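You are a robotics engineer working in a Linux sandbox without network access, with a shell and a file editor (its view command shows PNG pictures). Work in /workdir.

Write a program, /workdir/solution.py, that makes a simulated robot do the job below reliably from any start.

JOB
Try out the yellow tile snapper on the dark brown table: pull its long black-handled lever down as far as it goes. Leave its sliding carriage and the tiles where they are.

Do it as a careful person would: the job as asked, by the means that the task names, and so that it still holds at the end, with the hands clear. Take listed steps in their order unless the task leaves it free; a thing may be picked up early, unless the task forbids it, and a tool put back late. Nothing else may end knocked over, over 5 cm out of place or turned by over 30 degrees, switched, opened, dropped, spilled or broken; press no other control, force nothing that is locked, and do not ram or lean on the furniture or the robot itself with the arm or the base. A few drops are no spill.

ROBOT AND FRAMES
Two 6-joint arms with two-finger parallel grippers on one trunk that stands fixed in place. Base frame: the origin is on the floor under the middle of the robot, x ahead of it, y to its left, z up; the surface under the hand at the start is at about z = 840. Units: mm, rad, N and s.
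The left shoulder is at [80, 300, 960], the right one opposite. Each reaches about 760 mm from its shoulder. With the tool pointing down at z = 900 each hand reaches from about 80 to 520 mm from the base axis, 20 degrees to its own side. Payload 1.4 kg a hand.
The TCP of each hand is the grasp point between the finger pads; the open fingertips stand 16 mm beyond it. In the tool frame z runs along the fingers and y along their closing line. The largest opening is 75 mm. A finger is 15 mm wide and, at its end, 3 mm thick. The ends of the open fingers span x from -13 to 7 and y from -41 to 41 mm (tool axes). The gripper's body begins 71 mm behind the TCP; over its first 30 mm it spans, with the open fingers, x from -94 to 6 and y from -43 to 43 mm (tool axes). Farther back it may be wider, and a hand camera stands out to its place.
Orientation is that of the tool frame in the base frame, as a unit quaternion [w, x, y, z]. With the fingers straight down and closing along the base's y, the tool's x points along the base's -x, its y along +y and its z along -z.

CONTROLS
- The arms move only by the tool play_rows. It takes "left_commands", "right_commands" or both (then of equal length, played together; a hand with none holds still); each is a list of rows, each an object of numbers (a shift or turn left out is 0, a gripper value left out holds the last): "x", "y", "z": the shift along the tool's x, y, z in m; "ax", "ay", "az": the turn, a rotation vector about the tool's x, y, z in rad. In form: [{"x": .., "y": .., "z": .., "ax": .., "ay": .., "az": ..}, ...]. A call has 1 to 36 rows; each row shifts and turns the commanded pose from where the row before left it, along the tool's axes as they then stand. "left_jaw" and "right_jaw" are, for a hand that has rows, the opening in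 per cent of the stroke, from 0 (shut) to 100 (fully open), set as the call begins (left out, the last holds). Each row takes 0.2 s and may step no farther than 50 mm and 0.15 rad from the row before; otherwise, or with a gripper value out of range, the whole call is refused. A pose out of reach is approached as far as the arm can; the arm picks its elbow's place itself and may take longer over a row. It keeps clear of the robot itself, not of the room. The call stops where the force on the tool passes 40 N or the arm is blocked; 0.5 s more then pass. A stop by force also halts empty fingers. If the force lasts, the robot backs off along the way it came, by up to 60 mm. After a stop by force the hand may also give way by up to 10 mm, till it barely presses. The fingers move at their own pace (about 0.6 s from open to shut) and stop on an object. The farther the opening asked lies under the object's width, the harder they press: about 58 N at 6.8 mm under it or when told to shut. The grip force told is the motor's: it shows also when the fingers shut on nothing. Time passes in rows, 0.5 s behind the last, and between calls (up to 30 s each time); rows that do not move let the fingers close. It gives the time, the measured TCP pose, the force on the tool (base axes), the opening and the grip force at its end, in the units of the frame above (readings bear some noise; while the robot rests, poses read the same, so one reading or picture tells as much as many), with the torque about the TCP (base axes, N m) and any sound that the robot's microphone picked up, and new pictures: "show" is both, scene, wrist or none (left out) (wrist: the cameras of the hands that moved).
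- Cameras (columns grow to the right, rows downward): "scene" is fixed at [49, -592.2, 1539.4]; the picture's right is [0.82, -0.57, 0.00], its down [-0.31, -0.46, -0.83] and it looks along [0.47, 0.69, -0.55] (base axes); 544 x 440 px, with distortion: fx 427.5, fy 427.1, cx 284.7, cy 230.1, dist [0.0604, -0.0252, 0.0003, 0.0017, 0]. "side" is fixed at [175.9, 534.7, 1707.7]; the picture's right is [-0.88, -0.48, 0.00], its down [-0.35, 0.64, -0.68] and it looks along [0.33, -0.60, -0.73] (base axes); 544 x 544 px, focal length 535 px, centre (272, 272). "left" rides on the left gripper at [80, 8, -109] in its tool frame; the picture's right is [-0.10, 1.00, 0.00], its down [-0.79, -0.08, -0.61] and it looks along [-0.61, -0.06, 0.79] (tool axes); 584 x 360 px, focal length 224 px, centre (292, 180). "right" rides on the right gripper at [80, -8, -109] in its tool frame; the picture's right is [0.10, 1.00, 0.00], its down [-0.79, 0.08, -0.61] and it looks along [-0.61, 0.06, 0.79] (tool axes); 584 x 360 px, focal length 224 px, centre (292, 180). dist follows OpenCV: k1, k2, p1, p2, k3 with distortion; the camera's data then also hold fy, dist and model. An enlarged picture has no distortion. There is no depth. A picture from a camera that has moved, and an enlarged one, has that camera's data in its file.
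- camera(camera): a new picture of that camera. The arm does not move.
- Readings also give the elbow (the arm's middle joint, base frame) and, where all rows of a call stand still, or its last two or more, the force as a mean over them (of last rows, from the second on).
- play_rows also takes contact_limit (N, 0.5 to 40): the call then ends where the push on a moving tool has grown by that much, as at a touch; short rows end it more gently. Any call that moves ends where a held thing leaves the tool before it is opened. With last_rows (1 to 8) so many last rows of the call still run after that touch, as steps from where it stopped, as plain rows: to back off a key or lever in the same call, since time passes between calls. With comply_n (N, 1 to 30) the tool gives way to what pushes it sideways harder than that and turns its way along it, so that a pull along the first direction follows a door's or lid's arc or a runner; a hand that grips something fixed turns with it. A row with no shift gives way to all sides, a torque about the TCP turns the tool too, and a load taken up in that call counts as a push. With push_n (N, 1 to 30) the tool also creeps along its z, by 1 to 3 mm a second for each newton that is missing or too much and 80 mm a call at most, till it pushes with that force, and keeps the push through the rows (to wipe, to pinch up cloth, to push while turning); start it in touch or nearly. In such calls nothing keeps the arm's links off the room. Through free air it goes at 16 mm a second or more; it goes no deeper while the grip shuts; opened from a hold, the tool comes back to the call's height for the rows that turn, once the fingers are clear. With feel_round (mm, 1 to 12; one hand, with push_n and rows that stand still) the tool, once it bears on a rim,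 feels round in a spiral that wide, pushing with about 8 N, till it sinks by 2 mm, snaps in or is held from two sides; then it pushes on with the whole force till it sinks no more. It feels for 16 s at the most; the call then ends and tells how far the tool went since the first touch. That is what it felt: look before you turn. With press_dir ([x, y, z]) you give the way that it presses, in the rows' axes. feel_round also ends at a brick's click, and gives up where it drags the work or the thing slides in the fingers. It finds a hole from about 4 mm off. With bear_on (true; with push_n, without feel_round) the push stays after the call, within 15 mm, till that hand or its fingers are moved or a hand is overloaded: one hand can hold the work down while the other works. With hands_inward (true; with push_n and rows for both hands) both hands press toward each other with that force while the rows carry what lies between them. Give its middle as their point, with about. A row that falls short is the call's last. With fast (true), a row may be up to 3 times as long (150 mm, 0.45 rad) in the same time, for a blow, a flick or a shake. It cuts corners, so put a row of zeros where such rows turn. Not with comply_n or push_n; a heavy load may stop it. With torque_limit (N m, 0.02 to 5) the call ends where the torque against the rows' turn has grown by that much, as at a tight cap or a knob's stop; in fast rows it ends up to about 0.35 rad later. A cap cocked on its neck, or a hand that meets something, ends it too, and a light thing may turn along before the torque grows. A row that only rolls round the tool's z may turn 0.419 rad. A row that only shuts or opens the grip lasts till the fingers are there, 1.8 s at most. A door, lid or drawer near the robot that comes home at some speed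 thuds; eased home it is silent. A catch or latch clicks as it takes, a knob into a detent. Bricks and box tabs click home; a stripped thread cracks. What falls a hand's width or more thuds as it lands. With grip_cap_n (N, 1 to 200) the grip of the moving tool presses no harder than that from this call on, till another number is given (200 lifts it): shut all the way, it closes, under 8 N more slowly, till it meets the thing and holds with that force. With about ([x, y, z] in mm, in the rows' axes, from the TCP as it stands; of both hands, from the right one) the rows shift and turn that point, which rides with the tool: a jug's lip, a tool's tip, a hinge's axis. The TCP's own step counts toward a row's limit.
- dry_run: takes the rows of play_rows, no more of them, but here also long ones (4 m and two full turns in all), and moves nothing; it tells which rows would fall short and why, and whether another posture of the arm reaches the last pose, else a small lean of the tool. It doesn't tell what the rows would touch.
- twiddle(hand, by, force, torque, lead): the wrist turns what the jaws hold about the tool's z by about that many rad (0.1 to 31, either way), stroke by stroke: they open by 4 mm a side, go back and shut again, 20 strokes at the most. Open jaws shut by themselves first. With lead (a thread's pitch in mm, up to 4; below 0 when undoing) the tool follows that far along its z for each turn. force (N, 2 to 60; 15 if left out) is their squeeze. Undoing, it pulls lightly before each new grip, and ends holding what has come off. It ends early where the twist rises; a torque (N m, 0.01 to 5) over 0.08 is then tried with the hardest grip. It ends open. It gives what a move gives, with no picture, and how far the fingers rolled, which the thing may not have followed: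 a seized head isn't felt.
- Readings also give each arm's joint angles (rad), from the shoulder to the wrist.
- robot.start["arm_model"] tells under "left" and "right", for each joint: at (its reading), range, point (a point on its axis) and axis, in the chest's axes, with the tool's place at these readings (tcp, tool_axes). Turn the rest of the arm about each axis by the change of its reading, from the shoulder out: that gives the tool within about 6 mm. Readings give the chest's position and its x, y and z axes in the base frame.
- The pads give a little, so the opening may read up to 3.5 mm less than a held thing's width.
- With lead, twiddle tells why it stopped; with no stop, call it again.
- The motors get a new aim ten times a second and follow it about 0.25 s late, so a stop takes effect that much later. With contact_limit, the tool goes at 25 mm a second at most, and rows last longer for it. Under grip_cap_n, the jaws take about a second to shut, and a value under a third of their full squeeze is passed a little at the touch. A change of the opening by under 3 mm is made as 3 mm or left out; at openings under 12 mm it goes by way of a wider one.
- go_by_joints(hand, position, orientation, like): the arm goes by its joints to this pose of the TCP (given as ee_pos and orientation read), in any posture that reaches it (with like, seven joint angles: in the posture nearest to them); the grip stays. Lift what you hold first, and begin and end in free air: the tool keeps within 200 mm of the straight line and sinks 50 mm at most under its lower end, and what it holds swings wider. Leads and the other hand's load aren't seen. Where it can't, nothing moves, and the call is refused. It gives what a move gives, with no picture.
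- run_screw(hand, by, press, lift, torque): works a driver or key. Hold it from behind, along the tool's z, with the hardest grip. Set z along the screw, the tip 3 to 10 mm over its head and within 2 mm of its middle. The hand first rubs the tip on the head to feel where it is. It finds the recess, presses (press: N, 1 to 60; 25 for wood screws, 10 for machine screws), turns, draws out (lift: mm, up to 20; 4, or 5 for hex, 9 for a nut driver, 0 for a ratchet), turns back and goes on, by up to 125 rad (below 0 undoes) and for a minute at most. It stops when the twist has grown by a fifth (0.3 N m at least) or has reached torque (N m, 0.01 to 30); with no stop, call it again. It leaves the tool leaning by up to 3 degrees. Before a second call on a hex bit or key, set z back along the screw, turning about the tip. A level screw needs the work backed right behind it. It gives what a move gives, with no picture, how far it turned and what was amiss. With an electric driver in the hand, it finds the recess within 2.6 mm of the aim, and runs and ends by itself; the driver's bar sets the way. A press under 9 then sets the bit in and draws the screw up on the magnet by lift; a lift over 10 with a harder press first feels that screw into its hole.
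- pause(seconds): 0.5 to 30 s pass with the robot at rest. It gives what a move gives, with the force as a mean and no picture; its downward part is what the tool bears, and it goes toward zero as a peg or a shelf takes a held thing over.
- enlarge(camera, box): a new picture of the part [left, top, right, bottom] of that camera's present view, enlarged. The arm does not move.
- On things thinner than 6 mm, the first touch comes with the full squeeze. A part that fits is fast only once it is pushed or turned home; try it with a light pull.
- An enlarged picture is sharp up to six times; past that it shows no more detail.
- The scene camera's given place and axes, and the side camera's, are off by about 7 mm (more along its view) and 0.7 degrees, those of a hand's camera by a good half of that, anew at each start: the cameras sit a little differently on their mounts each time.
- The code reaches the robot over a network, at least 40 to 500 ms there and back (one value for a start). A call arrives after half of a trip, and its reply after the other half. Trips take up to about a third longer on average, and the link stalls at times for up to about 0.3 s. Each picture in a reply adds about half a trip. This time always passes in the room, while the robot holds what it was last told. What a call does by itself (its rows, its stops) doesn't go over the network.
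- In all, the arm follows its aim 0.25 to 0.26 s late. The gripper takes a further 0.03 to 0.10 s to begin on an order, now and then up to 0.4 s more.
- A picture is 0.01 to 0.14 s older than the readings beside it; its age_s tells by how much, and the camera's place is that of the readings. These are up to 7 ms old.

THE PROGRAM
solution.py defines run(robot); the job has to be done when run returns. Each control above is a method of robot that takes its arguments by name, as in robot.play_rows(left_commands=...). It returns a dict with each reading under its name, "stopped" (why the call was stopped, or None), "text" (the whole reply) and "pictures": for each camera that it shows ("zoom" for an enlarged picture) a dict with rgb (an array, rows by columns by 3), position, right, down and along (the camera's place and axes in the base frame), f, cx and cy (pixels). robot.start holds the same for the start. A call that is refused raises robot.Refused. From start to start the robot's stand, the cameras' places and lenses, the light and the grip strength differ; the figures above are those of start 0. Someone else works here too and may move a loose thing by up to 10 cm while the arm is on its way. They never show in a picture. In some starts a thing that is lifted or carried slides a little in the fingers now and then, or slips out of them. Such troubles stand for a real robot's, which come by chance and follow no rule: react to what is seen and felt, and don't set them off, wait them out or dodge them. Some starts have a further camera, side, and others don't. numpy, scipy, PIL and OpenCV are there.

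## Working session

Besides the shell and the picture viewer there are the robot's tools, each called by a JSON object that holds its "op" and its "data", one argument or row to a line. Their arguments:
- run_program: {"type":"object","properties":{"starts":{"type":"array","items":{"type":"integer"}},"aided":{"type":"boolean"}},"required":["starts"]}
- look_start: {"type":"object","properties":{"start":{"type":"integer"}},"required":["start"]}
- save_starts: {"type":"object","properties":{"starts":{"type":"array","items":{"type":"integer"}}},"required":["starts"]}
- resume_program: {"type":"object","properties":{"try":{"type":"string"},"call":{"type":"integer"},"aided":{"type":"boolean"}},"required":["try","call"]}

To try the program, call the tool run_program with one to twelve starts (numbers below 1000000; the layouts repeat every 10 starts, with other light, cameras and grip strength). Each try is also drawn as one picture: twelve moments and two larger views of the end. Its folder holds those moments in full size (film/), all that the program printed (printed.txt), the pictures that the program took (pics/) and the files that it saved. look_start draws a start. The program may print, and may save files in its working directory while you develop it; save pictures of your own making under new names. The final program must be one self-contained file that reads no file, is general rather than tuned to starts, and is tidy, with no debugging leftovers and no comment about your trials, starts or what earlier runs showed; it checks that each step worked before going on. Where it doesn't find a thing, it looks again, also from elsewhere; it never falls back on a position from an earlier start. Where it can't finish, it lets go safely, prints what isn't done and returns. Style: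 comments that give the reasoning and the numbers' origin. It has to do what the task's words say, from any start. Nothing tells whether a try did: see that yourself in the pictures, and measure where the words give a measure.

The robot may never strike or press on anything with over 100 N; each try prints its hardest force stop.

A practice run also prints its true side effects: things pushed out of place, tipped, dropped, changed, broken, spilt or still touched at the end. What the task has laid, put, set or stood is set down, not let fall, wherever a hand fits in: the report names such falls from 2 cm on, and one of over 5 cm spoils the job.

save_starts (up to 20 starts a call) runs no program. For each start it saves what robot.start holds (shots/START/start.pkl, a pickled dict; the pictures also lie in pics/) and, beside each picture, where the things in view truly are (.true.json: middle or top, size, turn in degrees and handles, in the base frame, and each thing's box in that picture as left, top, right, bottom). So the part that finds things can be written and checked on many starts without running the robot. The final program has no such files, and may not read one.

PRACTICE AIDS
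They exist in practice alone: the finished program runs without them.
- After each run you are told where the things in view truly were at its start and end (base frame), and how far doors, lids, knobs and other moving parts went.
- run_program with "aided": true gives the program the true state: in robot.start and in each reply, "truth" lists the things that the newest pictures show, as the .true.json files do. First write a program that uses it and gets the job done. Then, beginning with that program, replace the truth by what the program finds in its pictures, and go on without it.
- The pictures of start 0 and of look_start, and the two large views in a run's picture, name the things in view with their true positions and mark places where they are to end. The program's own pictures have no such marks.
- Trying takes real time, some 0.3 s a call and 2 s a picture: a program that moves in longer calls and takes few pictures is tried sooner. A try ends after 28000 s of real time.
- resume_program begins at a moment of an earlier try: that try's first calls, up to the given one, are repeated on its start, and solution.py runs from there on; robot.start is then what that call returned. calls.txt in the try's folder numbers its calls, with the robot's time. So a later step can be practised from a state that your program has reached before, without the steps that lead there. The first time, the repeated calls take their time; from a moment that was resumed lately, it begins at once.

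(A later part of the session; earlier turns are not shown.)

{"op": "run_program", "data": {
  "starts": [0,1,2],
  "aided": true
}}

```text
start 0: the program ran to its end; ended at 44 s after 13 calls; force stops 0; side effects: none; picture: runs/006_start0/film.png
truly, at the start (base frame, mm): snapper lever middle [618.0, -12.0, 995.0], turned to -0.0 degrees (shut 0.0, open 22.0); marked tile middle [418.0, -220.0, 844.0], turned -90.0 degrees; tiled sample board middle [488.0, 350.0, 850.0], turned -90.0 degrees; marked tile middle [418.0, -50.0, 844.0], turned -90.0 degrees; snapper carriage middle [618.0, -110.0, 935.0], slid to 0.0 (shut 0.0, open 150.0); rinse pail middle [768.0, 350.0, 886.0], turned -90.0 degrees; mixing pail middle [428.0, 720.0, 906.0], turned -90.0 degrees; water beaker middle [758.0, 530.0, 916.0], turned -90.0 degrees; tile spacer box middle [828.0, -210.0, 866.0], turned -85.0 degrees
truly, at the end (base frame, mm): snapper lever middle [618.0, -13.0, 995.0], turned to -0.0 degrees (shut 0.0, open 22.0); marked tile middle [418.0, -220.0, 844.0], turned -90.0 degrees; tiled sample board middle [488.0, 350.0, 850.0], turned -90.0 degrees; marked tile middle [418.0, -50.0, 844.0], turned -90.0 degrees; snapper carriage middle [618.0, -110.0, 935.0], slid to 0.2 (shut 0.0, open 150.0); rinse pail middle [768.0, 350.0, 886.0], turned -90.0 degrees; mixing pail middle [428.0, 720.0, 906.0], turned -90.0 degrees; water beaker middle [758.0, 530.0, 916.0], turned -90.0 degrees; tile spacer box middle [828.0, -210.0, 866.0], turned -85.0 degrees
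truly, parts that move: snapper lever turns from 0 (shut) to 22 (open) degrees: -0 at the start, -0 to 22 on the way, -0 at the end; snapper carriage slides from 0 (shut) to 150 (open) mm: 0 at the start, 0 to 0.2 on the way, 0.2 at the end
  search False 0.53 [ 622.8   56.3 1031.7] [-0.7  0.2  0.2] -31
  search False 0.82 [ 621.4   42.9 1033.3] [-0.6  0.4  0.1] -32
  grip left [33. 15.] [ 621.4   42.9 1033.3] [-0.6  0.4  0.1] shift None 0.0s
  t8 q[0.93] ang -0.24 sl -30.2 [-0.0, 0.0] h[  8.4   3.5 138.9] w75.0 F[2.4, -4.3, 2.6] lag[ 2.1 -1.  -5.3][0.5 0.6 0.6] tilt[ 2.2  0.7 -0.8]
  grip left [33. 15.] [ 622.3   49.9 1035.3] [ 2.2  0.7 -0.8] shift [-1.  2.  2.] 0.0s
  t11 q[0.82] ang -0.07 sl -30.5 [-0.0, 0.0] h[-4.  -1.6 58.3] w75.0 F[-3.1, 2.9, -0.6] lag[-2.8  2.2  1.8][-0.   0.   0.3] tilt[ 2.1  1.  -0.5]
  t13 q[0.76, 0.76, 0.76, 0.76, 0.76] ang -0.38 sl -29.8 [-0.0, 0.0] h[ 0.5 -2.2  4.1] w75.0 F[-4.9, 4.2, -1.6] lag[-1.7  0.3  4.7][-0.  -0.3  0.2] tilt[ 2.1  0.9 -0.5]
  t16 q[0.83] ang -0.11 sl -30.5 [0.1, 0.1] h[ 1.2 -0.2  2.8] w27.4 F[-1.7, 1.2, -0.4] lag[-1.4  0.4  1.7][-0.1 -0.1  0.1] tilt[ 2.   1.  -0.5]
  t18 q[0.77, 0.77, 0.77, 0.77, 0.15] ang 6.97 sl -30.9 [7.1, 0.1] h[ 1.3 -0.2  3.5] w27.4 F[3.2, -4.4, 4.7] lag[-1.8 -0.7  4.4][ 0.8 -0.2  0.3] tilt[ 1.9  1.1 -0.5]
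  t21 q[0.75, 0.75, 0.75, 0.75, 0.12] ang 14.50 sl -30.9 [14.7, 0.1] h[ 1.1 -0.4  3.3] w27.4 F[1.9, -3.3, 3.2] lag[-1.7 -0.8  5.5][ 0.3 -0.1  0.4] tilt[ 1.8  1.1 -0.6]
  t24 q[0.69, 0.69, 0.69, 0.04, 0.12] ang 19.26 sl -30.9 [19.5, 0.1] h[ 1.1 -0.3  2.8] w27.4 F[1.8, -2.8, 4.2] lag[-1.4 -1.   6.9][ 0.3 -0.1  0.4] tilt[ 1.9  1.1 -0.6]
  t27 q[0.67, 0.67, 0.67, 0.13, 0.1] ang 21.78 sl -30.9 [22.0, 0.1] h[ 1.3 -0.3  3.1] w27.4 F[1.7, -1.9, 5.2] lag[-1.8 -0.9  8.6][ 0.  -0.2  0.5] tilt[ 1.9  1.  -0.5]
  t29 q[0.71, 0.71, 0.71, 0.13, 0.13] ang 21.86 sl -31.0 [22.0, 0.1] h[ 1.  -0.4  2.9] w27.6 F[-2.2, -1.8, 8.1] lag[-1.3 -2.5 18.5][-0.2 -1.   0.3] tilt[ 1.9  1.  -0.5]
  t40 q[0.91] ang -0.20 sl -30.8 [-0.0, 0.2] h[  6.   -0.5 134.6] w75.0 F[2.6, -3.2, 0.2] lag[ 3.4 -3.  -4.9][ 0.1  0.5 -0.4] tilt[ 2.1  0.8 -0.8]
The lever went down by 22.1 degrees to its stop.
The carriage is 0.6 mm from where it was.

start 1: the program ran to its end; ended at 58 s after 18 calls; force stops 0; side effects: none; picture: runs/006_start1/film.png
truly, at the start (base frame, mm): snapper lever middle [668.0, -12.0, 995.0], turned to -0.0 degrees (shut 0.0, open 22.0); marked tile middle [468.0, -220.0, 844.0], turned -90.0 degrees; tiled sample board middle [538.0, 350.0, 850.0], turned -90.0 degrees; marked tile middle [468.0, -50.0, 844.0], turned -90.0 degrees; snapper carriage middle [668.0, -110.0, 935.0], slid to 0.0 (shut 0.0, open 150.0); rinse pail middle [818.0, 350.0, 886.0], turned -90.0 degrees; mixing pail middle [478.0, 720.0, 906.0], turned -90.0 degrees
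truly, at the end (base frame, mm): snapper lever middle [668.0, -13.0, 995.0], turned to -0.0 degrees (shut 0.0, open 22.0); marked tile middle [468.0, -220.0, 844.0], turned -90.0 degrees; tiled sample board middle [538.0, 350.0, 850.0], turned -90.0 degrees; marked tile middle [468.0, -50.0, 844.0], turned -90.0 degrees; snapper carriage middle [668.0, -110.0, 935.0], slid to 0.1 (shut 0.0, open 150.0); rinse pail middle [818.0, 350.0, 886.0], turned -90.0 degrees; mixing pail middle [478.0, 720.0, 906.0], turned -90.0 degrees
truly, parts that move: snapper lever turns from 0 (shut) to 22 (open) degrees: -0 at the start, -0 to 22 on the way, -0 at the end; snapper carriage slides from 0 (shut) to 150 (open) mm: 0 at the start, 0 to 0.1 on the way, 0.1 at the end
] h[ -7.1  -7.9 150.6] w75.0 F[4.5, -3.1, 2.5] lag[ 0.7  1.9 -4.8][0.3 0.4 0.6] tilt[ 2.3  2.3 -0.1]
  grip left [30. 25.] [ 673.9   52.4 1023.5] [ 2.3  2.3 -0.1] shift [-6. -1.  2.] 0.2s
  t11 q[0.85] ang -0.19 sl -30.3 [-0.0, 0.0] h[ 2.9  2.  53.3] w75.0 F[-5.6, 2.3, -1.1] lag[-2.4  1.3  0. ][ 0.2 -0.2  0.1] tilt[ 2.2  2.1 -0. ]
  t13 q[0.16, 0.23, 0.68, 0.64, 0.25] ang -0.43 sl -29.8 [-0.0, 0.0] h[ -4.1 -20.4  15.6] w75.0 F[4.1, -2.6, 1.9] lag[-2.1 -1.5  0.3][0.1 0.2 0. ] tilt[ 4.   5.2 -0. ]
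  t16 q[0.59, 0.14, 0.8, 0.35, 0.79] ang -0.21 sl -30.2 [-0.0, 0.0] h[ 4.6 16.2 -3.1] w75.0 F[-5.4, 2.4, -1.4] lag[-0.4 -3.1  8.8][-0.9 -0.8 -0.1] tilt[ 2.2  2.2 -0.1]
  t18 q[0.77, 0.77, 0.77, 0.77, 0.17] ang -0.35 sl -29.8 [-0.0, 0.0] h[ 1.4  3.5 -1. ] w75.0 F[-0.4, -0.8, 0.6] lag[-1.8 -1.6  2.7][-0.5 -0.1 -0.1] tilt[ 2.1  2.  -0.1]
  t21 q[0.81] ang -0.41 sl -29.6 [-0.0, 0.0] h[ 2.7 10.4 -3.2] w75.0 F[1.9, -1.6, -0.4] lag[-0.7 -1.6 -8.5][ 0.4  1.3 -0.2] tilt[ 2.1  2.  -0.1]
  t22 q[0.76, 0.76, 0.44, 0.76, 0.19] ang -0.34 sl -29.9 [-0.0, 0.0] h[-2.1 -0.3  5.6] w75.0 F[3.9, -2.9, -0.2] lag[-1.5 -0.  -6.7][ 0.3  0.8 -0. ] tilt[ 2.1  2.  -0.1]
  t26 q[0.75, 0.75, 0.75, 0.15, 0.2] ang -0.16 sl -30.6 [0.0, -0.0] h[-4.5 -0.3  9.3] w27.5 F[-0.2, -0.3, 0.7] lag[-2.7  1.9 -4.5][0.6 0.9 0.2] tilt[ 2.   2.2 -0.1]
  t29 q[0.77, 0.77, 0.77, 0.31, 0.17] ang 6.95 sl -30.7 [7.1, 0.0] h[-4.7 -0.1  9.3] w27.5 F[-10.8, 4.5, 0.2] lag[-1.8  0.   8.7][ 0.9 -1.5  0.6] tilt[ 0.9  0.9 -0.2]
  t32 q[0.88] ang 11.73 sl -30.4 [11.9, 0.0] h[-4.5 -0.1  8.8] w27.5 F[1.2, -1.9, 3.8] lag[-5.3 -2.3  6. ][ 2.9  0.3 -0.5] tilt[ 1.9  2.3 -0. ]
  t35 q[0.81] ang 16.87 sl -30.6 [17.1, 0.0] h[-3.9  0.   8.9] w27.5 F[-3.9, -0.2, 5.7] lag[-5.4 -2.8 12.7][ 1.7  0.2 -0.2] tilt[1.8 2.2 0.1]
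  t37 q[0.78, 0.78, 0.77, 0.16, 0.78] ang 19.83 sl -30.7 [20.0, 0.0] h[-4.2  0.1  9.1] w27.5 F[-3.4, 0.2, 6.4] lag[-5.5 -2.7 15. ][0.5 0.1 0.1] tilt[1.9 2.2 0. ]
  t39 q[0.69, 0.69, 0.69, 0.22, 0.69] ang 21.80 sl -30.8 [22.0, 0.0] h[-4.4 -0.2  8.9] w27.5 F[-3.2, -0.5, 7.1] lag[-5.2 -2.7 18.3][ 0.1 -0.1  0.3] tilt[1.9 2.2 0. ]
  t42 q[0.73, 0.73, 0.73, 0.19, 0.73] ang 21.84 sl -30.9 [22.0, 0.1] h[-4.5 -0.3  8.8] w27.5 F[-8.5, 0.3, 9.4] lag[-4.7 -4.4 28.5][-0.  -0.6  0.1] tilt[1.9 2.3 0. ]
  t53 q[0.84] ang 1.00 sl -34.3 [-0.0, 0.1] h[ -6.3 -16.7 146.7] w75.0 F[5.4, -2.9, 1.7] lag[ 4.3 -1.  -3.8][ 0.2  0.1 -0.2] tilt[ 2.2  3.1 -0.3]
The lever went down by 21.8 degrees to its stop.
The carriage is 2.9 mm from where it was.

start 2: the program ran to its end; ended at 42 s after 13 calls; force stops 0; side effects: none; picture: runs/006_start2/film.png
truly, at the start (base frame, mm): snapper lever middle [668.0, 38.0, 995.0], turned to -0.0 degrees (shut 0.0, open 22.0); marked tile middle [468.0, -170.0, 844.0], turned -90.0 degrees; tiled sample board middle [538.0, 400.0, 850.0], turned -90.0 degrees; marked tile middle [468.0, 0.0, 844.0], turned -90.0 degrees; snapper carriage middle [668.0, -60.0, 935.0], slid to 0.0 (shut 0.0, open 150.0); rinse pail middle [818.0, 400.0, 886.0], turned -90.0 degrees
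truly, at the end (base frame, mm): snapper lever middle [668.0, 37.0, 995.0], turned to -0.0 degrees (shut 0.0, open 22.0); marked tile middle [468.0, -170.0, 844.0], turned -90.0 degrees; tiled sample board middle [538.0, 400.0, 850.0], turned -90.0 degrees; marked tile middle [468.0, 0.0, 844.0], turned -90.0 degrees; snapper carriage middle [668.0, -60.0, 935.0], slid to 0.1 (shut 0.0, open 150.0); rinse pail middle [818.0, 400.0, 886.0], turned -90.0 degrees
truly, parts that move: snapper lever turns from 0 (shut) to 22 (open) degrees: -0 at the start, -0 to 22 on the way, -0 at the end; snapper carriage slides from 0 (shut) to 150 (open) mm: 0 at the start, 0 to 0.1 on the way, 0.1 at the end
  search False 0.77 [ 660.8   97.9 1025.7] [-0.4  0.5 -0.3] -31
  search False 0.7 [ 659.8   99.8 1039.5] [-0.1  0.7 -0. ] -32
  grip left [33. 15.] [ 660.8   97.9 1025.7] [-0.4  0.5 -0.3] shift None 0.0s
  t8 q[0.33, 0.98, 0.98] ang 0.25 sl -32.4 [-0.0, 0.0] h[  8.   28.4 131.6] w75.0 F[4.0, -2.1, 0.3] lag[ 1.8  1.8 -5.4][0.1 0.8 0.4] tilt[-2.8 -1.9  1.9]
  grip left [33. 15.] [ 669.4   96.  1049.4] [-2.8 -1.9  1.9] shift [ 1. -2. -1.] 0.0s
  t11 q[0.82] ang 0.30 sl -31.5 [-0.0, 0.0] h[ -0.  -11.2  56.5] w75.0 F[-2.8, 0.9, -0.2] lag[-1.9 -0.2  4.6][-0.4 -0.2  0.2] tilt[-2.6 -2.4  2.2]
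  t13 q[0.87] ang -0.06 sl -30.8 [-0.0, 0.0] h[-0.6  0.2  3.3] w75.0 F[-8.0, 4.0, -1.8] lag[-3.4  0.9  3.5][-0.6 -0.1  0.2] tilt[-2.5 -2.7  2.2]
  t15 q[0.87] ang 0.38 sl -31.4 [0.2, 0.0] h[-0.9 -0.1  2.9] w27.6 F[4.8, -3.2, 3.0] lag[-2.7  0.   2.9][-0.6  0.3  0.2] tilt[-2.5 -2.6  2.1]
  t18 q[0.76, 0.76, 0.76, 0.7, 0.13] ang 7.48 sl -31.2 [7.4, 0.0] h[-0.4  0.1  2.7] w27.6 F[4.3, -3.6, 4.4] lag[-2.1 -0.3  5.7][ 0.5 -0.1  0.2] tilt[-2.5 -2.5  2.3]
  t21 q[0.81] ang 14.40 sl -30.8 [14.5, 0.0] h[-0.7 -0.1  2.7] w27.6 F[3.6, -2.6, 4.8] lag[-1.9 -0.6  9. ][ 0.7 -0.3 -0. ] tilt[-2.3 -2.2  2.3]
  t23 q[0.85] ang 19.24 sl -30.8 [19.4, 0.0] h[-0.4  0.1  2.9] w27.6 F[0.7, -0.9, 4.5] lag[-2.  -0.5 10.7][ 0.3 -0.6  0.4] tilt[-2.3 -2.2  2.3]
  t24 q[0.74, 0.74, 0.74, 0.13, 0.11] ang 21.87 sl -30.9 [22.0, 0.0] h[-0.1 -0.1  2.8] w27.6 F[1.6, -1.8, 4.8] lag[-2.  -0.7 11.8][ 0.  -0.6  0.3] tilt[-2.3 -2.1  2.2]
  t27 q[0.76, 0.76, 0.76, 0.15, 0.76] ang 21.85 sl -31.0 [22.0, 0.0] h[-0.8 -0.1  2.5] w27.6 F[0.2, -1.6, 6.4] lag[-1.6 -1.8 22. ][-0.2 -1.3  0.2] tilt[-2.3 -2.1  2.2]
  t37 q[0.95] ang 0.20 sl -32.1 [-0.0, 0.1] h[  3.8   7.2 134.9] w75.0 F[4.6, -1.9, 2.6] lag[ 3.2 -1.6 -5. ][-0.3  0.3 -0.5] tilt[-2.9 -2.1  2. ]
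The lever went down by 21.6 degrees to its stop.
The carriage is 0.3 mm from where it was.
```

```bash
cd /workdir && cat dev/main.py
```

```text
"""Try out the yellow tile snapper: pull its lever down as far as it goes.

A model of the snapper is fitted to the pictures, roughly in the fixed cameras and then
to about a millimetre in the hand's camera. The hand takes the black handle and leads it
along its arc, so that nothing drags the carriage, until more force moves it no farther.
The lever is sprung and cannot be left down, so the hand eases it up again, lets go and
draws back. Lengths are in mm, angles in rad.
"""
from dataclasses import dataclass, replace

import cv2
import numpy as np
from scipy.ndimage import map_coordinates
from scipy.optimize import least_squares
from scipy.spatial.transform import Rotation

HANDS = ("left", "right")
X, Y, Z = np.eye(3)
DEGREE = np.pi / 180
TABLE_Z = 840.0  # as the job gives it; the hand's camera later measures the true height

# The snapper's shape, measured on pictures of it. Its own frame lies on the table under
# its middle: x across, y along the rails toward the lever's free end, z up.
BASE = (100.0, 240.3, 27.0)  # half width, half length, top
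MAT = (95.0, 200.0, 29.0)  # half width, half length, top
POST = (35.0, 210.5, 115.0)  # half width, y of the inner face, top
RAIL_X, RAIL_Z = 25.0, 95.0  # the lever's pivot lies between the rails, at their height
HANDLE_FROM, HANDLE_TO, HANDLE_RADIUS = 152.0, 231.5, 13.6  # along the lever from the pivot
REST_ANGLE, STOP_ANGLE = 30 * DEGREE, 8 * DEGREE  # the lever's slope at the ends of its travel

# A finger's outline as the hand's camera sees it (tool axes, y counted outward from the
# pad): up the far edge, over the tip and down the back. FINGER_ROOT closes the wedge.
FINGER = np.array([[-33.9, 0.5, -19.7], [-4.9, -0.6, 13.7], [7.6, 0.7, 17.0],
                   [6.3, 7.4, -12.5], [7.6, 19.9, -45.8]])
FINGER_ROOT = np.array([[-45.0, 0.0, -70.0], [16.0, 0.0, -70.0], [10.0, 21.0, -62.0]])

# At the stop, the lower finger has to fit between the handle and the near rail, and it
# thickens by 0.4 mm for each mm behind its tip. So the handle is taken far out, where it
# ends highest, with its axis only 12 mm behind the fingertips, and from as far above as
# the arm can reach: a tilt of 30 degrees leaves about 7 mm, one of 20 degrees 3 mm.
GRIP_RADIUS = 207.0
GRIP_AHEAD = 4.0  # the handle's axis beyond the TCP
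GRIP_TILTS = np.array([33, 30, 27, 24, 20]) * DEGREE
GRIP_LEANS = np.array([15, 25, 5, 40]) * DEGREE  # toward the pivot; at 15 both post and handle show
STANDOFF = 140.0  # keeps the fingers clear even if the fixed cameras are 60 mm off
MAX_PULL = 30.0  # N; leaves room for the joints' friction under the robot's stop at 40 N

# How far a fit may depart from its guess (one sigma): turns about x, y, z, shifts along
# x, y, z, the carriage's place and the lever's slope. A fixed camera knows which way is
# up to 0.7 degrees, a hand's camera only to some degrees.
FIXED_LEEWAY = np.array([0.012, 0.012, 0.2, 30, 30, 3, 15, 0.01])
HAND_LEEWAY = np.array([0.07, 0.07, 0.07, 20, 20, 20, 15, 0.1])


class Trouble(Exception):
    """A step did not work."""


# ---------------------------------------------------------------- geometry

def turn(rotvec):
    return Rotation.from_rotvec(rotvec).as_matrix()


def rotvec_of(matrix):
    return Rotation.from_matrix(matrix).as_rotvec()


def unit(vectors):
    return vectors / np.linalg.norm(vectors, axis=-1, keepdims=True)


def ramp(value, zero, one):
    return np.clip((value - zero) / (one - zero), 0.0, 1.0)


def grid(*ranges):
    """All combinations of the given values, one to a row."""
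    return np.stack(np.meshgrid(*ranges, indexing="ij"), -1).reshape(-1, len(ranges))


def edge_normals(steps):
    """Unit normals of steps in a picture; outward for steps round a cv2.convexHull."""
    return unit(steps)[..., ::-1] * (1, -1)


def box(low, high, rounding=0.0):
    """Points whose convex hull is a box with rounded edges."""
    corners = grid(*zip(np.add(low, rounding), np.subtract(high, rounding)))
    if not rounding:
        return corners
    outward = np.sign(corners - corners.mean(0))[:, None] * unit(grid((0, 1), (0, 1), (0, 1))[1:])
    return (corners[:, None] + rounding * outward).reshape(-1, 3)


def cylinder(start, end, radius):
    """Points whose convex hull is a cylinder with its axis square to x."""
    angles = np.linspace(0, 2 * np.pi, 24, endpoint=False)[:, None]
    ring = radius * (np.cos(angles) * X + np.sin(angles) * np.cross(X, unit(np.subtract(end, start))))
    return np.vstack([ring + start, ring + end])


@dataclass
class Pose:
    """A frame in the base frame; the columns of axes are its x, y and z."""
    place: np.ndarray
    axes: np.ndarray

    def to_base(self, points):
        return points @ self.axes.T + self.place

    def from_base(self, points):
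        return (points - self.place) @ self.axes

    def shifted(self, shift):
        return replace(self, place=self.place + shift)

    def turned(self, rotvec, centre):
        spin = turn(rotvec)
        return replace(self, place=centre + spin @ (self.place - centre), axes=spin @ self.axes)


@dataclass
class Snapper(Pose):
    slide: float = 0.0  # y of the lever's pivot, which rides on the carriage
    angle: float = REST_ANGLE

    def on_lever(self, radius):
        way = np.cos(self.angle) * Y + np.sin(self.angle) * Z
        return self.slide * Y + RAIL_Z * Z + np.multiply.outer(radius, way)

    def pivot(self):
        return self.to_base(self.on_lever(0.0))

    def grip_point(self):
        return self.to_base(self.on_lever(GRIP_RADIUS))

    def parts(self, lever):
        """Convex parts as (kind, points), base and mat first; "other" parts only hide things.

        Without the lever, what is left looks the same from both ends.
        """
        parts = [("yellow", box((-BASE[0], -BASE[1], 0), BASE, 4)),
                 ("mat", box((-MAT[0], -MAT[1], BASE[2]), MAT))]
        post = box((-POST[0], POST[1], BASE[2] - 5), (POST[0], BASE[1], POST[2]), 5)
        rail = cylinder((RAIL_X, -POST[1], RAIL_Z), (RAIL_X, POST[1], RAIL_Z), 7)
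        parts += [("yellow", post), ("yellow", post * (1, -1, 1)),
                  ("other", rail), ("other", rail * (-1, 1, 1))]
        if lever:
            fence = box((-BASE[0], -MAT[1], BASE[2]), (BASE[0], 22 - MAT[1], BASE[2] + 16))
            carriage = box((-38, -12, -12), (38, 52, 12)) + self.on_lever(0.0)
            rod = cylinder(self.on_lever(0.0), self.on_lever(HANDLE_FROM), 7)
            handle = cylinder(self.on_lever(HANDLE_FROM), self.on_lever(HANDLE_TO), HANDLE_RADIUS)
            parts += [("other", fence), ("other", carriage), ("other", rod), ("handle", handle)]
        return parts


# ---------------------------------------------------------------- seeing

class View:
    """A picture with its camera, as maps of brightness, of yellow and of what is not hidden."""

    def __init__(self, picture):
        axes = turn(rotvec_of(np.column_stack([picture[k] for k in ("right", "down", "along")])))
        self.camera = Pose(np.array(picture["position"], float), axes)
        self.focal = np.array([picture["f"], picture.get("fy", picture["f"])], float)
        self.centre = np.array([picture["cx"], picture["cy"]], float) - 0.5  # as an array index
        rgb = np.asarray(picture["rgb"], np.float32)
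        self.unhidden = np.ones(rgb.shape[:2], np.float32)
        if picture.get("dist") is not None:
            matrix = np.diag([*self.focal, 1.0])
            matrix[:2, 2] = self.centre
            rgb, self.unhidden = (cv2.undistort(image, matrix, np.array(picture["dist"], float))
                                  for image in (rgb, self.unhidden))
        rgb = cv2.GaussianBlur(rgb, (0, 0), 0.7) + 1.0

        # Exposure and colour cast differ, so the bright and nearly grey pixels are made white.
        value = rgb.max(2)
        tint = 1 - rgb.min(2) / value
        bright = value >= np.percentile(value, 60)
        rgb /= np.median(rgb[bright & (tint <= max(0.12, np.percentile(tint[bright], 15)))], 0)
        hue, saturation, self.light = cv2.split(cv2.cvtColor(rgb, cv2.COLOR_RGB2HSV))

        # The paint has a hue of 38 to 43 degrees; orange card has 31 to 36, and wood is duller.
        self.is_yellow = (ramp(hue, 34.5, 38) * ramp(hue, 58, 50) * ramp(saturation, 0.42, 0.56)
                          * ramp(self.light, 0.15, 0.25))
        # Green minus blue mixes linearly in a blurred edge, so the edge stays in its place.
        self.yellow = np.maximum(rgb[..., 1] - rgb[..., 2], 0) * cv2.dilate(self.is_yellow, np.ones((5, 5)))

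    def project(self, points):
        local = self.camera.from_base(points)
        return self.focal * local[..., :2] / np.maximum(local[..., 2:], 10.0) + self.centre

    def hide(self, points):
        hull = cv2.convexHull(np.round(self.project(points)).astype(np.int32))
        cv2.fillConvexPoly(self.unhidden, hull, 0)
        cv2.polylines(self.unhidden, [hull], True, 0, 4)


def read(image, pixels, order=1):
    """The image's values at these pixels; 0 outside it."""
    return map_coordinates(image, [pixels[..., 1], pixels[..., 0]], order=order)


def outline(view, snapper, lever=True, spacing=3.0):
    """The edges of the yellow paint and of the handle that should show in this view.

    Returns spots on them (snapper's frame), their normals in the picture (away from the
    paint or the handle) and which of them belong to the handle.
    """
    eye = snapper.from_base(view.camera.place)

    def paint_order(part):
        kind, points = part
        return kind == "handle", -np.linalg.norm(np.clip(eye, points.min(0), points.max(0)) - eye)

    parts = snapper.parts(lever)
    parts[2:] = sorted(parts[2:], key=paint_order)
    kinds = np.array(["other"] + [kind for kind, _ in parts])
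    labels = np.zeros(view.light.shape, np.uint8)
    rims = []
    for label, (kind, points) in enumerate(parts, 1):
        pixels = view.project(snapper.to_base(points))
        hull = cv2.convexHull(pixels.astype(np.float32), returnPoints=False)[:, 0]
        cv2.fillConvexPoly(labels, np.round(pixels[hull] * 16).astype(np.int32), label, shift=4)
        if kind != "other":
            rims.append((label, kind, points[hull], pixels[hull]))

    found = []
    for label, kind, points, pixels in rims:
        steps = np.roll(pixels, -1, 0) - pixels
        lengths = np.linalg.norm(steps, axis=1)
        ends = np.cumsum(lengths)
        marks = np.arange(0, ends[-1] - 1e-6, spacing)
        side = np.searchsorted(ends, marks, "right")
        left = ((ends[side] - marks) / lengths[side])[:, None]
        spots = left * points[side] + (1 - left) * np.roll(points, -1, 0)[side]
        normals = edge_normals(steps[side])
        at = view.project(snapper.to_base(spots))
        inner, outer = (read(labels, at + gap * normals, order=0) for gap in (-2, 2))
        shows = (inner == label) & (outer < label)
        if kind == "yellow":
            shows &= kinds[outer] != "yellow"
        elif kind == "mat":
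            shows &= kinds[outer] == "yellow"
            normals = -normals
        found.append((spots[shows], normals[shows], np.full(shows.sum(), kind == "handle")))
    return tuple(np.concatenate(column) for column in zip(*found))


def contrast(view, pixels, normals, on_handle, gap):
    """How strongly the picture shows such an edge at these pixels."""
    inner, outer = pixels - gap * normals, pixels + gap * normals
    dark = read(view.light, inner)
    step = np.where(on_handle, (read(view.light, outer) - dark) * ramp(dark, 0.75, 0.45),
                    read(view.yellow, inner) - read(view.yellow, outer))
    return step * read(view.unhidden, inner) * read(view.unhidden, outer)


def nearest_edges(view, pixels, normals, on_handle, reach):
    """The best edge within reach along each normal, and whether there is one at all."""
    offsets = np.arange(-reach, reach + 0.1, 0.5)
    steps = contrast(view, pixels[:, None] + offsets[:, None] * normals[:, None],
                     normals[:, None], on_handle[:, None], 1.5)
    best = np.argmax(steps * np.exp(-0.5 * (offsets / reach) ** 2), 1)
    steps *= np.abs(offsets - offsets[best, None]) <= 2.0
    peak = steps.max(1)
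    weights = np.maximum(steps - 0.6 * peak[:, None], 0) + 1e-9
    offset = (weights * offsets).sum(1) / weights.sum(1)
    return pixels + offset[:, None] * normals, peak > 0.05  # grain stays under 0.05 of white


def fit(view, guess, leeway, lever=True):
    """Draw the model onto the picture's edges; returns it with the share of them that match."""
    def changed(sigmas):
        change = sigmas * leeway
        body = guess.turned(change[:3], guess.to_base(RAIL_Z * Z)).shifted(change[3:6])
        return replace(body, slide=guess.slide + change[6], angle=guess.angle + change[7])

    def misses(sigmas):
        new = changed(sigmas)
        carried = (spots - now.on_lever(0.0)) @ turn((new.angle - now.angle) * X).T + new.on_lever(0.0)
        at = view.project(new.to_base(np.where(on_handle[:, None], carried, spots)))
        miss = ((at - edges) * normals).sum(1) * found
        return np.r_[miss / np.hypot(1, miss / (0.3 * reach)), sigmas]  # stray edges count little

    sigmas = np.zeros(8)
    for reach in (12, 8, 8, 5, 3, 3):
        now = changed(sigmas)
        spots, normals, on_handle = outline(view, now, lever)
        pixels = view.project(now.to_base(spots))
        edges, found = nearest_edges(view, pixels, normals, on_handle, reach)
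        sigmas = least_squares(misses, sigmas, max_nfev=15).x

    # The worse of paint and handle counts, and a few visible spots are no proof.
    seen = read(view.unhidden, pixels) > 0.5
    hit = seen & found & (np.linalg.norm(edges - pixels, axis=1) < 1.5)
    groups = [(~on_handle, 100), (on_handle, 20)] if lever else [(~on_handle, 100)]
    return changed(sigmas), min((hit & group).sum() / max((seen & group).sum(), least) for group, least in groups)


def best_fit(view, guesses, leeway, lever=True):
    return max((fit(view, guess, leeway, lever) for guess in guesses), key=lambda result: result[1])


def body_guesses(view, count=3):
    """The likeliest places on the table for two yellow ends with a black mat between them."""
    cell = 8.0
    xs, ys = np.arange(100, 1101, cell), np.arange(-800, 801, cell)  # beyond both arms' reach
    near = np.arange(-38, 39) * cell
    yaws = np.arange(-90, 90, 4) * DEGREE

    def from_above(image, height):
        return read(image, view.project(grid(xs, ys, [TABLE_Z + height]))).reshape(len(xs), len(ys))

    low, high = from_above(view.is_yellow, BASE[2]), from_above(view.is_yellow, RAIL_Z)
    dark = from_above(ramp(view.light, 0.45, 0.3) * view.unhidden, MAT[2])
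    scores = np.zeros((len(yaws), len(xs), len(ys)))
    for score, yaw in zip(scores, yaws):
        across, along = np.abs(grid(near, near) @ turn(yaw * Z)[:2, :2]).T.reshape(2, len(near), -1)
        base = (across < BASE[0]) & (along < BASE[1])
        mat = (across < MAT[0]) & (along < MAT[1])
< truncated lines 324-353 >
..."""Guesses that make up for a hand's camera pointing up to 14 degrees amiss, best first."""
    eye, axes = view.camera.place, view.camera.axes
    pans = grid(*[np.arange(-14, 14.1) * DEGREE] * 2) @ axes.T[:2]
    options = []
    for roll in np.arange(-9, 9.1, 3) * DEGREE:
        rolled = snapper.turned(roll * axes[:, 2], eye)
        spots, normals, on_handle = outline(view, rolled, lever, spacing=7.0)
        pixels = view.project(eye + (rolled.to_base(spots) - eye) @ turn(pans).transpose(0, 2, 1))
        scores = np.clip(contrast(view, pixels, normals, on_handle, 5.0), -0.3, 0.3).sum(1)
        options.append((scores.max(), rolled.turned(pans[scores.argmax()], eye)))
    return [guess for _, guess in sorted(options, key=lambda option: -option[0])[:2]]


def search(view, in_hand):
    """Look for the snapper anywhere in this view; returns it and the share of matching edges."""
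    guesses = list(body_guesses(view))
    if in_hand:
        guesses = [better for guess in guesses for better in aimed(view, guess, lever=False)]
    leeway = HAND_LEEWAY if in_hand else FIXED_LEEWAY
    body, _ = best_fit(view, guesses, leeway, lever=False)
    return fit(view, with_lever(view, body), leeway)


def finger_points(points, side, width):
    return (points + width / 2 * Y) * (1, side, 1)


# ---------------------------------------------------------------- moving

class Arm:
    """One arm with its camera. It keeps the commanded pose, which rows are counted from."""

    def __init__(self, robot, hand):
        self.robot, self.hand, self.reply = robot, hand, robot.start
        self.command = self.pose()
        self.raised = self.command.shifted(105 * Z)  # from here the hand swings over low things
        self.has_moved = False
        self.camera_shift = None

    def reading(self, name):
        return self.reply[f"{self.hand}_{name}"]

    def pose(self):
        w, x, y, z = self.reading("orientation")
        return Pose(np.array(self.reading("ee_pos"), float), Rotation.from_quat([x, y, z, w]).as_matrix())

    def move(self, *poses, step=35.0, jaw=None, look=False):
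        """Go through these poses in straight lines, step mm to a row, and come to rest."""
        if not self.has_moved:
            poses, self.has_moved = (self.raised, *poses), True
        rows = []
        for goal in poses:
            shift, spin = goal.place - self.command.place, rotvec_of(self.command.axes.T @ goal.axes)
            count = 1 + int(max(np.linalg.norm(shift) / step, np.linalg.norm(spin) / 0.12))
            for i in range(count):
                local = shift / count / 1000 @ self.command.axes @ turn(spin * i / count)
                rows.append(dict(zip(("x", "y", "z", "ax", "ay", "az"), map(float, (*local, *spin / count)))))
            self.command = goal
        rows += [{"x": 0.0}] * (2 if jaw is None else 5)  # the fingers take up to a second
        while rows:
            arguments, rows = {f"{self.hand}_commands": rows[:36]}, rows[36:]
            if jaw is not None:
                arguments[f"{self.hand}_jaw"] = jaw
            if look and not rows:
                arguments["show"] = "wrist"
            try:
                self.reply = self.robot.play_rows(**arguments)
                stopped = self.reply["stopped"]
            except self.robot.Refused as refusal:
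                stopped = refusal
            if stopped:
                self.command = self.pose()
                raise Trouble(f"the {self.hand} arm stopped: {stopped}")

    def steer(self, goal, **options):
        """Move so that the measured pose meets the goal: the soft joints trail their command."""
        now = self.pose()
        self.move(Pose(self.command.place + goal.place - now.place, goal.axes @ now.axes.T @ self.command.axes),
                  **options)

    def reaches(self, goal):
        """Whether the joints can take this pose, 0.05 rad short of their ends."""
        model = self.robot.start["arm_model"][self.hand]
        chest = Pose(np.array(self.robot.start["chest position"]), np.array(self.robot.start["chest axes"]).T)
        low, high = (np.array(model["range"]) - np.array(model["at"])[:, None]).T
        live = high > low
        joints = list(zip(np.array(model["axis"])[live], np.array(model["point"])[live]))

        def miss(turns):
            tool = Pose(np.array(model["tcp"]), np.array(model["tool_axes"]).T)
            for (axis, point), angle in reversed(list(zip(joints, turns))):
                tool = tool.turned(angle * axis, point)
            return np.r_[chest.to_base(tool.place) - goal.place,
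                         200 * rotvec_of(chest.axes @ tool.axes @ goal.axes.T)]

        bounds = (low[live] + 0.05, high[live] - 0.05)
        best = least_squares(miss, np.clip(0.0, *bounds), bounds=bounds, max_nfev=40)
        return np.linalg.norm(best.fun) < 1.0

    def find_camera_shift(self):
        """Where the camera truly sits on the hand (up to 10 mm off), from the fingers' outline.

        The start's picture helps, as it shows the same fingers against another background.
        """
        shifts = grid(*[np.arange(-14.0, 14.1)] * 3)
        tool, view = self.pose(), View(self.reply["pictures"][self.hand])
        shares = np.linspace(0.1, 0.9, 7)[:, None, None]
        score = -2e-4 * (shifts ** 2).sum(1)  # settles ties toward the given place
        for reply in (self.robot.start, self.reply):
            light = View(reply["pictures"][self.hand]).light + 0.02
            for side in (-1, 1):
                corners = tool.to_base(finger_points(FINGER, side, reply[f"{self.hand}_width"]))
                normals = side * edge_normals(np.diff(view.project(corners), axis=0))
                spots = corners[:-1] + shares * np.diff(corners, axis=0)
                pixels = view.project(spots - (shifts @ tool.axes.T)[:, None, None])
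                inner, outer = (read(light, pixels + gap * normals) for gap in (-1.5, 1.5))
                step = (outer - inner) / (outer + inner + 1e-6)  # the fingers are mostly the darker side
                score += np.minimum(np.maximum(step, -0.5 * step), 0.2).sum((1, 2))
        return shifts[score.argmax()]

    def view(self):
        """The last picture of the hand's camera, with the gripper masked out."""
        if self.camera_shift is None:
            self.camera_shift = self.find_camera_shift()
        tool, view = self.pose(), View(self.reply["pictures"][self.hand])
        view.camera = view.camera.shifted(tool.axes @ self.camera_shift)
        for side in (-1, 1):
            view.hide(tool.to_base(finger_points(np.vstack([FINGER, FINGER_ROOT]), side, self.reading("width"))))
        view.hide(tool.to_base(box((-94, -43, -101), (18, 43, -68))))
        return view

    def see(self, guess):
        """The snapper as the hand's camera shows it, trying ever wider guesses.

        The result shares the errors of the arm's readings, so it is right relative to the hand.
        """
        view = self.view()
        attempts = (lambda: fit(view, guess, HAND_LEEWAY),
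                    lambda: best_fit(view, aimed(view, guess), HAND_LEEWAY),
                    lambda: best_fit(view, [replace(guess, angle=guess.angle + error * DEGREE)
                                            for error in (-4, 4)], HAND_LEEWAY))
        best = (guess, 0.0)
        for attempt in attempts:
            best = max(best, attempt(), key=lambda result: result[1])
            if best[1] > 0.8:
                break
        if best[1] < 0.65:  # a true fit matches over 0.8 of the edges, a false one under 0.6
            raise Trouble("the hand's camera does not show the snapper with its handle")
        return best[0]


# ---------------------------------------------------------------- the job

def grip_pose(snapper, grip, back=0.0):
    """The tool across the handle, its camera toward the free end, drawn back by so many mm."""
    side, tilt, lean = grip
    along = unit(snapper.on_lever(1.0) - snapper.on_lever(0.0))
    inward = np.cos(tilt) * side * X - np.sin(tilt) * np.cross(X, along)
    closing = np.cross(inward, along)
    pointing = np.cos(lean) * inward - np.sin(lean) * along
    axes = snapper.axes @ np.column_stack([np.cross(closing, pointing), closing, pointing])
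    return Pose(snapper.grip_point() - (GRIP_AHEAD + back) * axes[:, 2], axes)


def choose_grip(arms, snapper):
    """The nearest arm and its steepest grip that reach the whole stroke with 20 mm to spare."""
    side = -np.sign(snapper.from_base(np.zeros(3))[0]) or 1.0  # from the robot's side
    down = replace(snapper, angle=STOP_ANGLE)
    for arm in sorted(arms, key=lambda arm: np.linalg.norm(arm.raised.place - snapper.grip_point())):
        for grip in grid([side], GRIP_TILTS, GRIP_LEANS):
            poses = grip_pose(snapper, grip, -20), grip_pose(down, grip, -20), grip_pose(snapper, grip, STANDOFF)
            if all(arm.reaches(pose) for pose in poses):
                return arm, grip
    raise Trouble("the lever is out of reach")


def take_handle(arm, snapper, grip):
    """Close in on the handle, looking again at each step, and shut the fingers on it."""
    arm.steer(grip_pose(snapper, grip, 45), step=25, look=True)
    snapper = arm.see(snapper)
    for _ in range(6):
        arm.steer(grip_pose(snapper, grip), step=12, look=True)
        snapper = arm.see(snapper)
        miss = arm.pose().from_base(snapper.grip_point()) - GRIP_AHEAD * Z
        if np.all(np.abs(miss) < (8, 5, 3)):  # depth matters most, for the room over the rail
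            break
    arm.move(jaw=0, look=True)
    if abs(arm.reading("width") - 2 * HANDLE_RADIUS) > 5:
        raise Trouble("the fingers did not shut on the handle")
    snapper = arm.see(snapper)
    if abs(arm.pose().from_base(snapper.grip_point())[2] - GRIP_AHEAD) > 7:
        raise Trouble("the handle lies too deep or too shallow in the fingers")
    return snapper


def pull_lever(arm, snapper, axis):
    """Lead the held lever down until it stands at its stop, then ease it up again.

    The arm's readings tell shifts far better than tilts, so the arc is laid about the
    level axis given, through the handle as the hand's camera has placed it.
    """
    top, top_angle = arm.command, snapper.angle
    outward = np.cross(Z, axis)
    pivot = snapper.grip_point() - GRIP_RADIUS * (np.cos(top_angle) * outward + np.sin(top_angle) * Z)

    def on_arc(angle, lead=0.0):
        """The command for this slope of the lever, lead mm ahead along the arc's tangent."""
        tangent = np.sin(angle) * outward - np.cos(angle) * Z
        return top.turned((angle - top_angle) * axis, pivot).shifted(lead * tangent)

    aim = asked = top_angle
    try:
        still = 0
        for _ in range(20):
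            # The soft arm presses with about 0.4 N for each mm that its command is ahead,
            # so the command goes on by at least 3 degrees (11 mm, 4 N) whatever the lever does.
            step = np.clip(0.7 * (snapper.angle - STOP_ANGLE), 3 * DEGREE, 8 * DEGREE)
            asked -= step
            aim = max(snapper.angle - step, STOP_ANGLE)
            tool, before = arm.pose(), snapper
            arm.move(on_arc(aim, GRIP_RADIUS * (aim - asked)), step=5, look=True)
            if abs(arm.reading("width") - 2 * HANDLE_RADIUS) > 5:
                raise Trouble("the handle slipped out of the fingers")
            snapper = arm.see(carried_along(before, tool, arm.pose()))
            still = still + 1 if before.angle - snapper.angle < 0.3 * DEGREE else 0
            if still and snapper.angle < STOP_ANGLE + 0.6 * DEGREE:  # the fit is good to 0.3 degrees
                return snapper
            if np.linalg.norm(arm.reading("ft_force")) > MAX_PULL:
                break
        raise Trouble(f"the lever sticks {(snapper.angle - STOP_ANGLE) / DEGREE:.1f} degrees short of its stop")
    finally:
        arm.move(*map(on_arc, np.linspace(aim, top_angle, 8)), step=6)


def carried_along(snapper, before, after):
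    """Where the snapper should appear after the hand that holds its lever has moved.

    The handle keeps its place in the fingers; the body has turned under it.
    """
    def slope(tool):
        _, along, up = snapper.from_base(tool.place) - snapper.on_lever(0.0)
        return np.arctan2(up, along)

    angle = max(snapper.angle + slope(after) - slope(before), STOP_ANGLE)
    body = snapper.turned((snapper.angle - angle) * snapper.axes[:, 0], snapper.pivot())
    return Snapper(after.to_base(before.from_base(body.place)), after.axes @ before.axes.T @ body.axes,
                   snapper.slide, angle)


def try_out(arms, rough):
    """One go at the lever. The hand ends open and clear of the snapper."""
    arm, grip = choose_grip(arms, rough)
    try:
        arm.move(grip_pose(rough, grip, STANDOFF), jaw=100, look=True)
        first = arm.see(rough)
        _, grip = choose_grip([arm], first)
        try:
            held = take_handle(arm, first, grip)
            down = pull_lever(arm, held, unit(rough.axes[:, 0] * (1, 1, 0)))
        finally:
            arm.move(jaw=100)
            arm.move(arm.command.shifted(-STANDOFF * arm.command.axes[:, 2]), step=20, look=True)
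        last = arm.see(first)
    finally:
        arm.move(arm.raised)
    print(f"The lever went down by {(first.angle - down.angle) / DEGREE:.1f} degrees to its stop.")
    print(f"The carriage is {abs(last.slide - first.slide):.1f} mm from where it was.")


def sightings(robot, arms):
    """Rough places of the snapper: first from the start's pictures, then from new viewpoints."""
    fixed = [name for name in robot.start["pictures"] if name not in HANDS]
    yield max((search(View(robot.start["pictures"][name]), False) for name in fixed), key=lambda found: found[1])
    # Tilted forward at this height, a hand's camera takes in the whole depth of the table.
    for inward, tilt in ((0.0, 38 * DEGREE), (120.0, 45 * DEGREE)):
        found = []
        for arm in arms:
            place = arm.raised.place + (30, -np.sign(arm.raised.place[1]) * inward, 120)
            arm.move(Pose(place, turn(-tilt * Y) @ arm.raised.axes), jaw=100, look=True)
            found.append(search(arm.view(), True))
            arm.move(arm.raised)
        found += [search(View(robot.camera(camera=name)["pictures"][name]), False) for name in fixed]
        yield max(found, key=lambda found: found[1])


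def run(robot):
    arms = [Arm(robot, hand) for hand in HANDS]
    problem = "the snapper was not found"
    try:
        for rough, match in sightings(robot, arms):
            if match < 0.4:  # an arm may hide up to half of it
                continue
            try:
                return try_out(arms, rough)
            except Trouble as trouble:
                problem = trouble
                print(f"Looking again, since {trouble}.")
    except Trouble as trouble:
        problem = trouble
    print(f"Not done: the lever was not pulled down to its stop; {problem}.")
```

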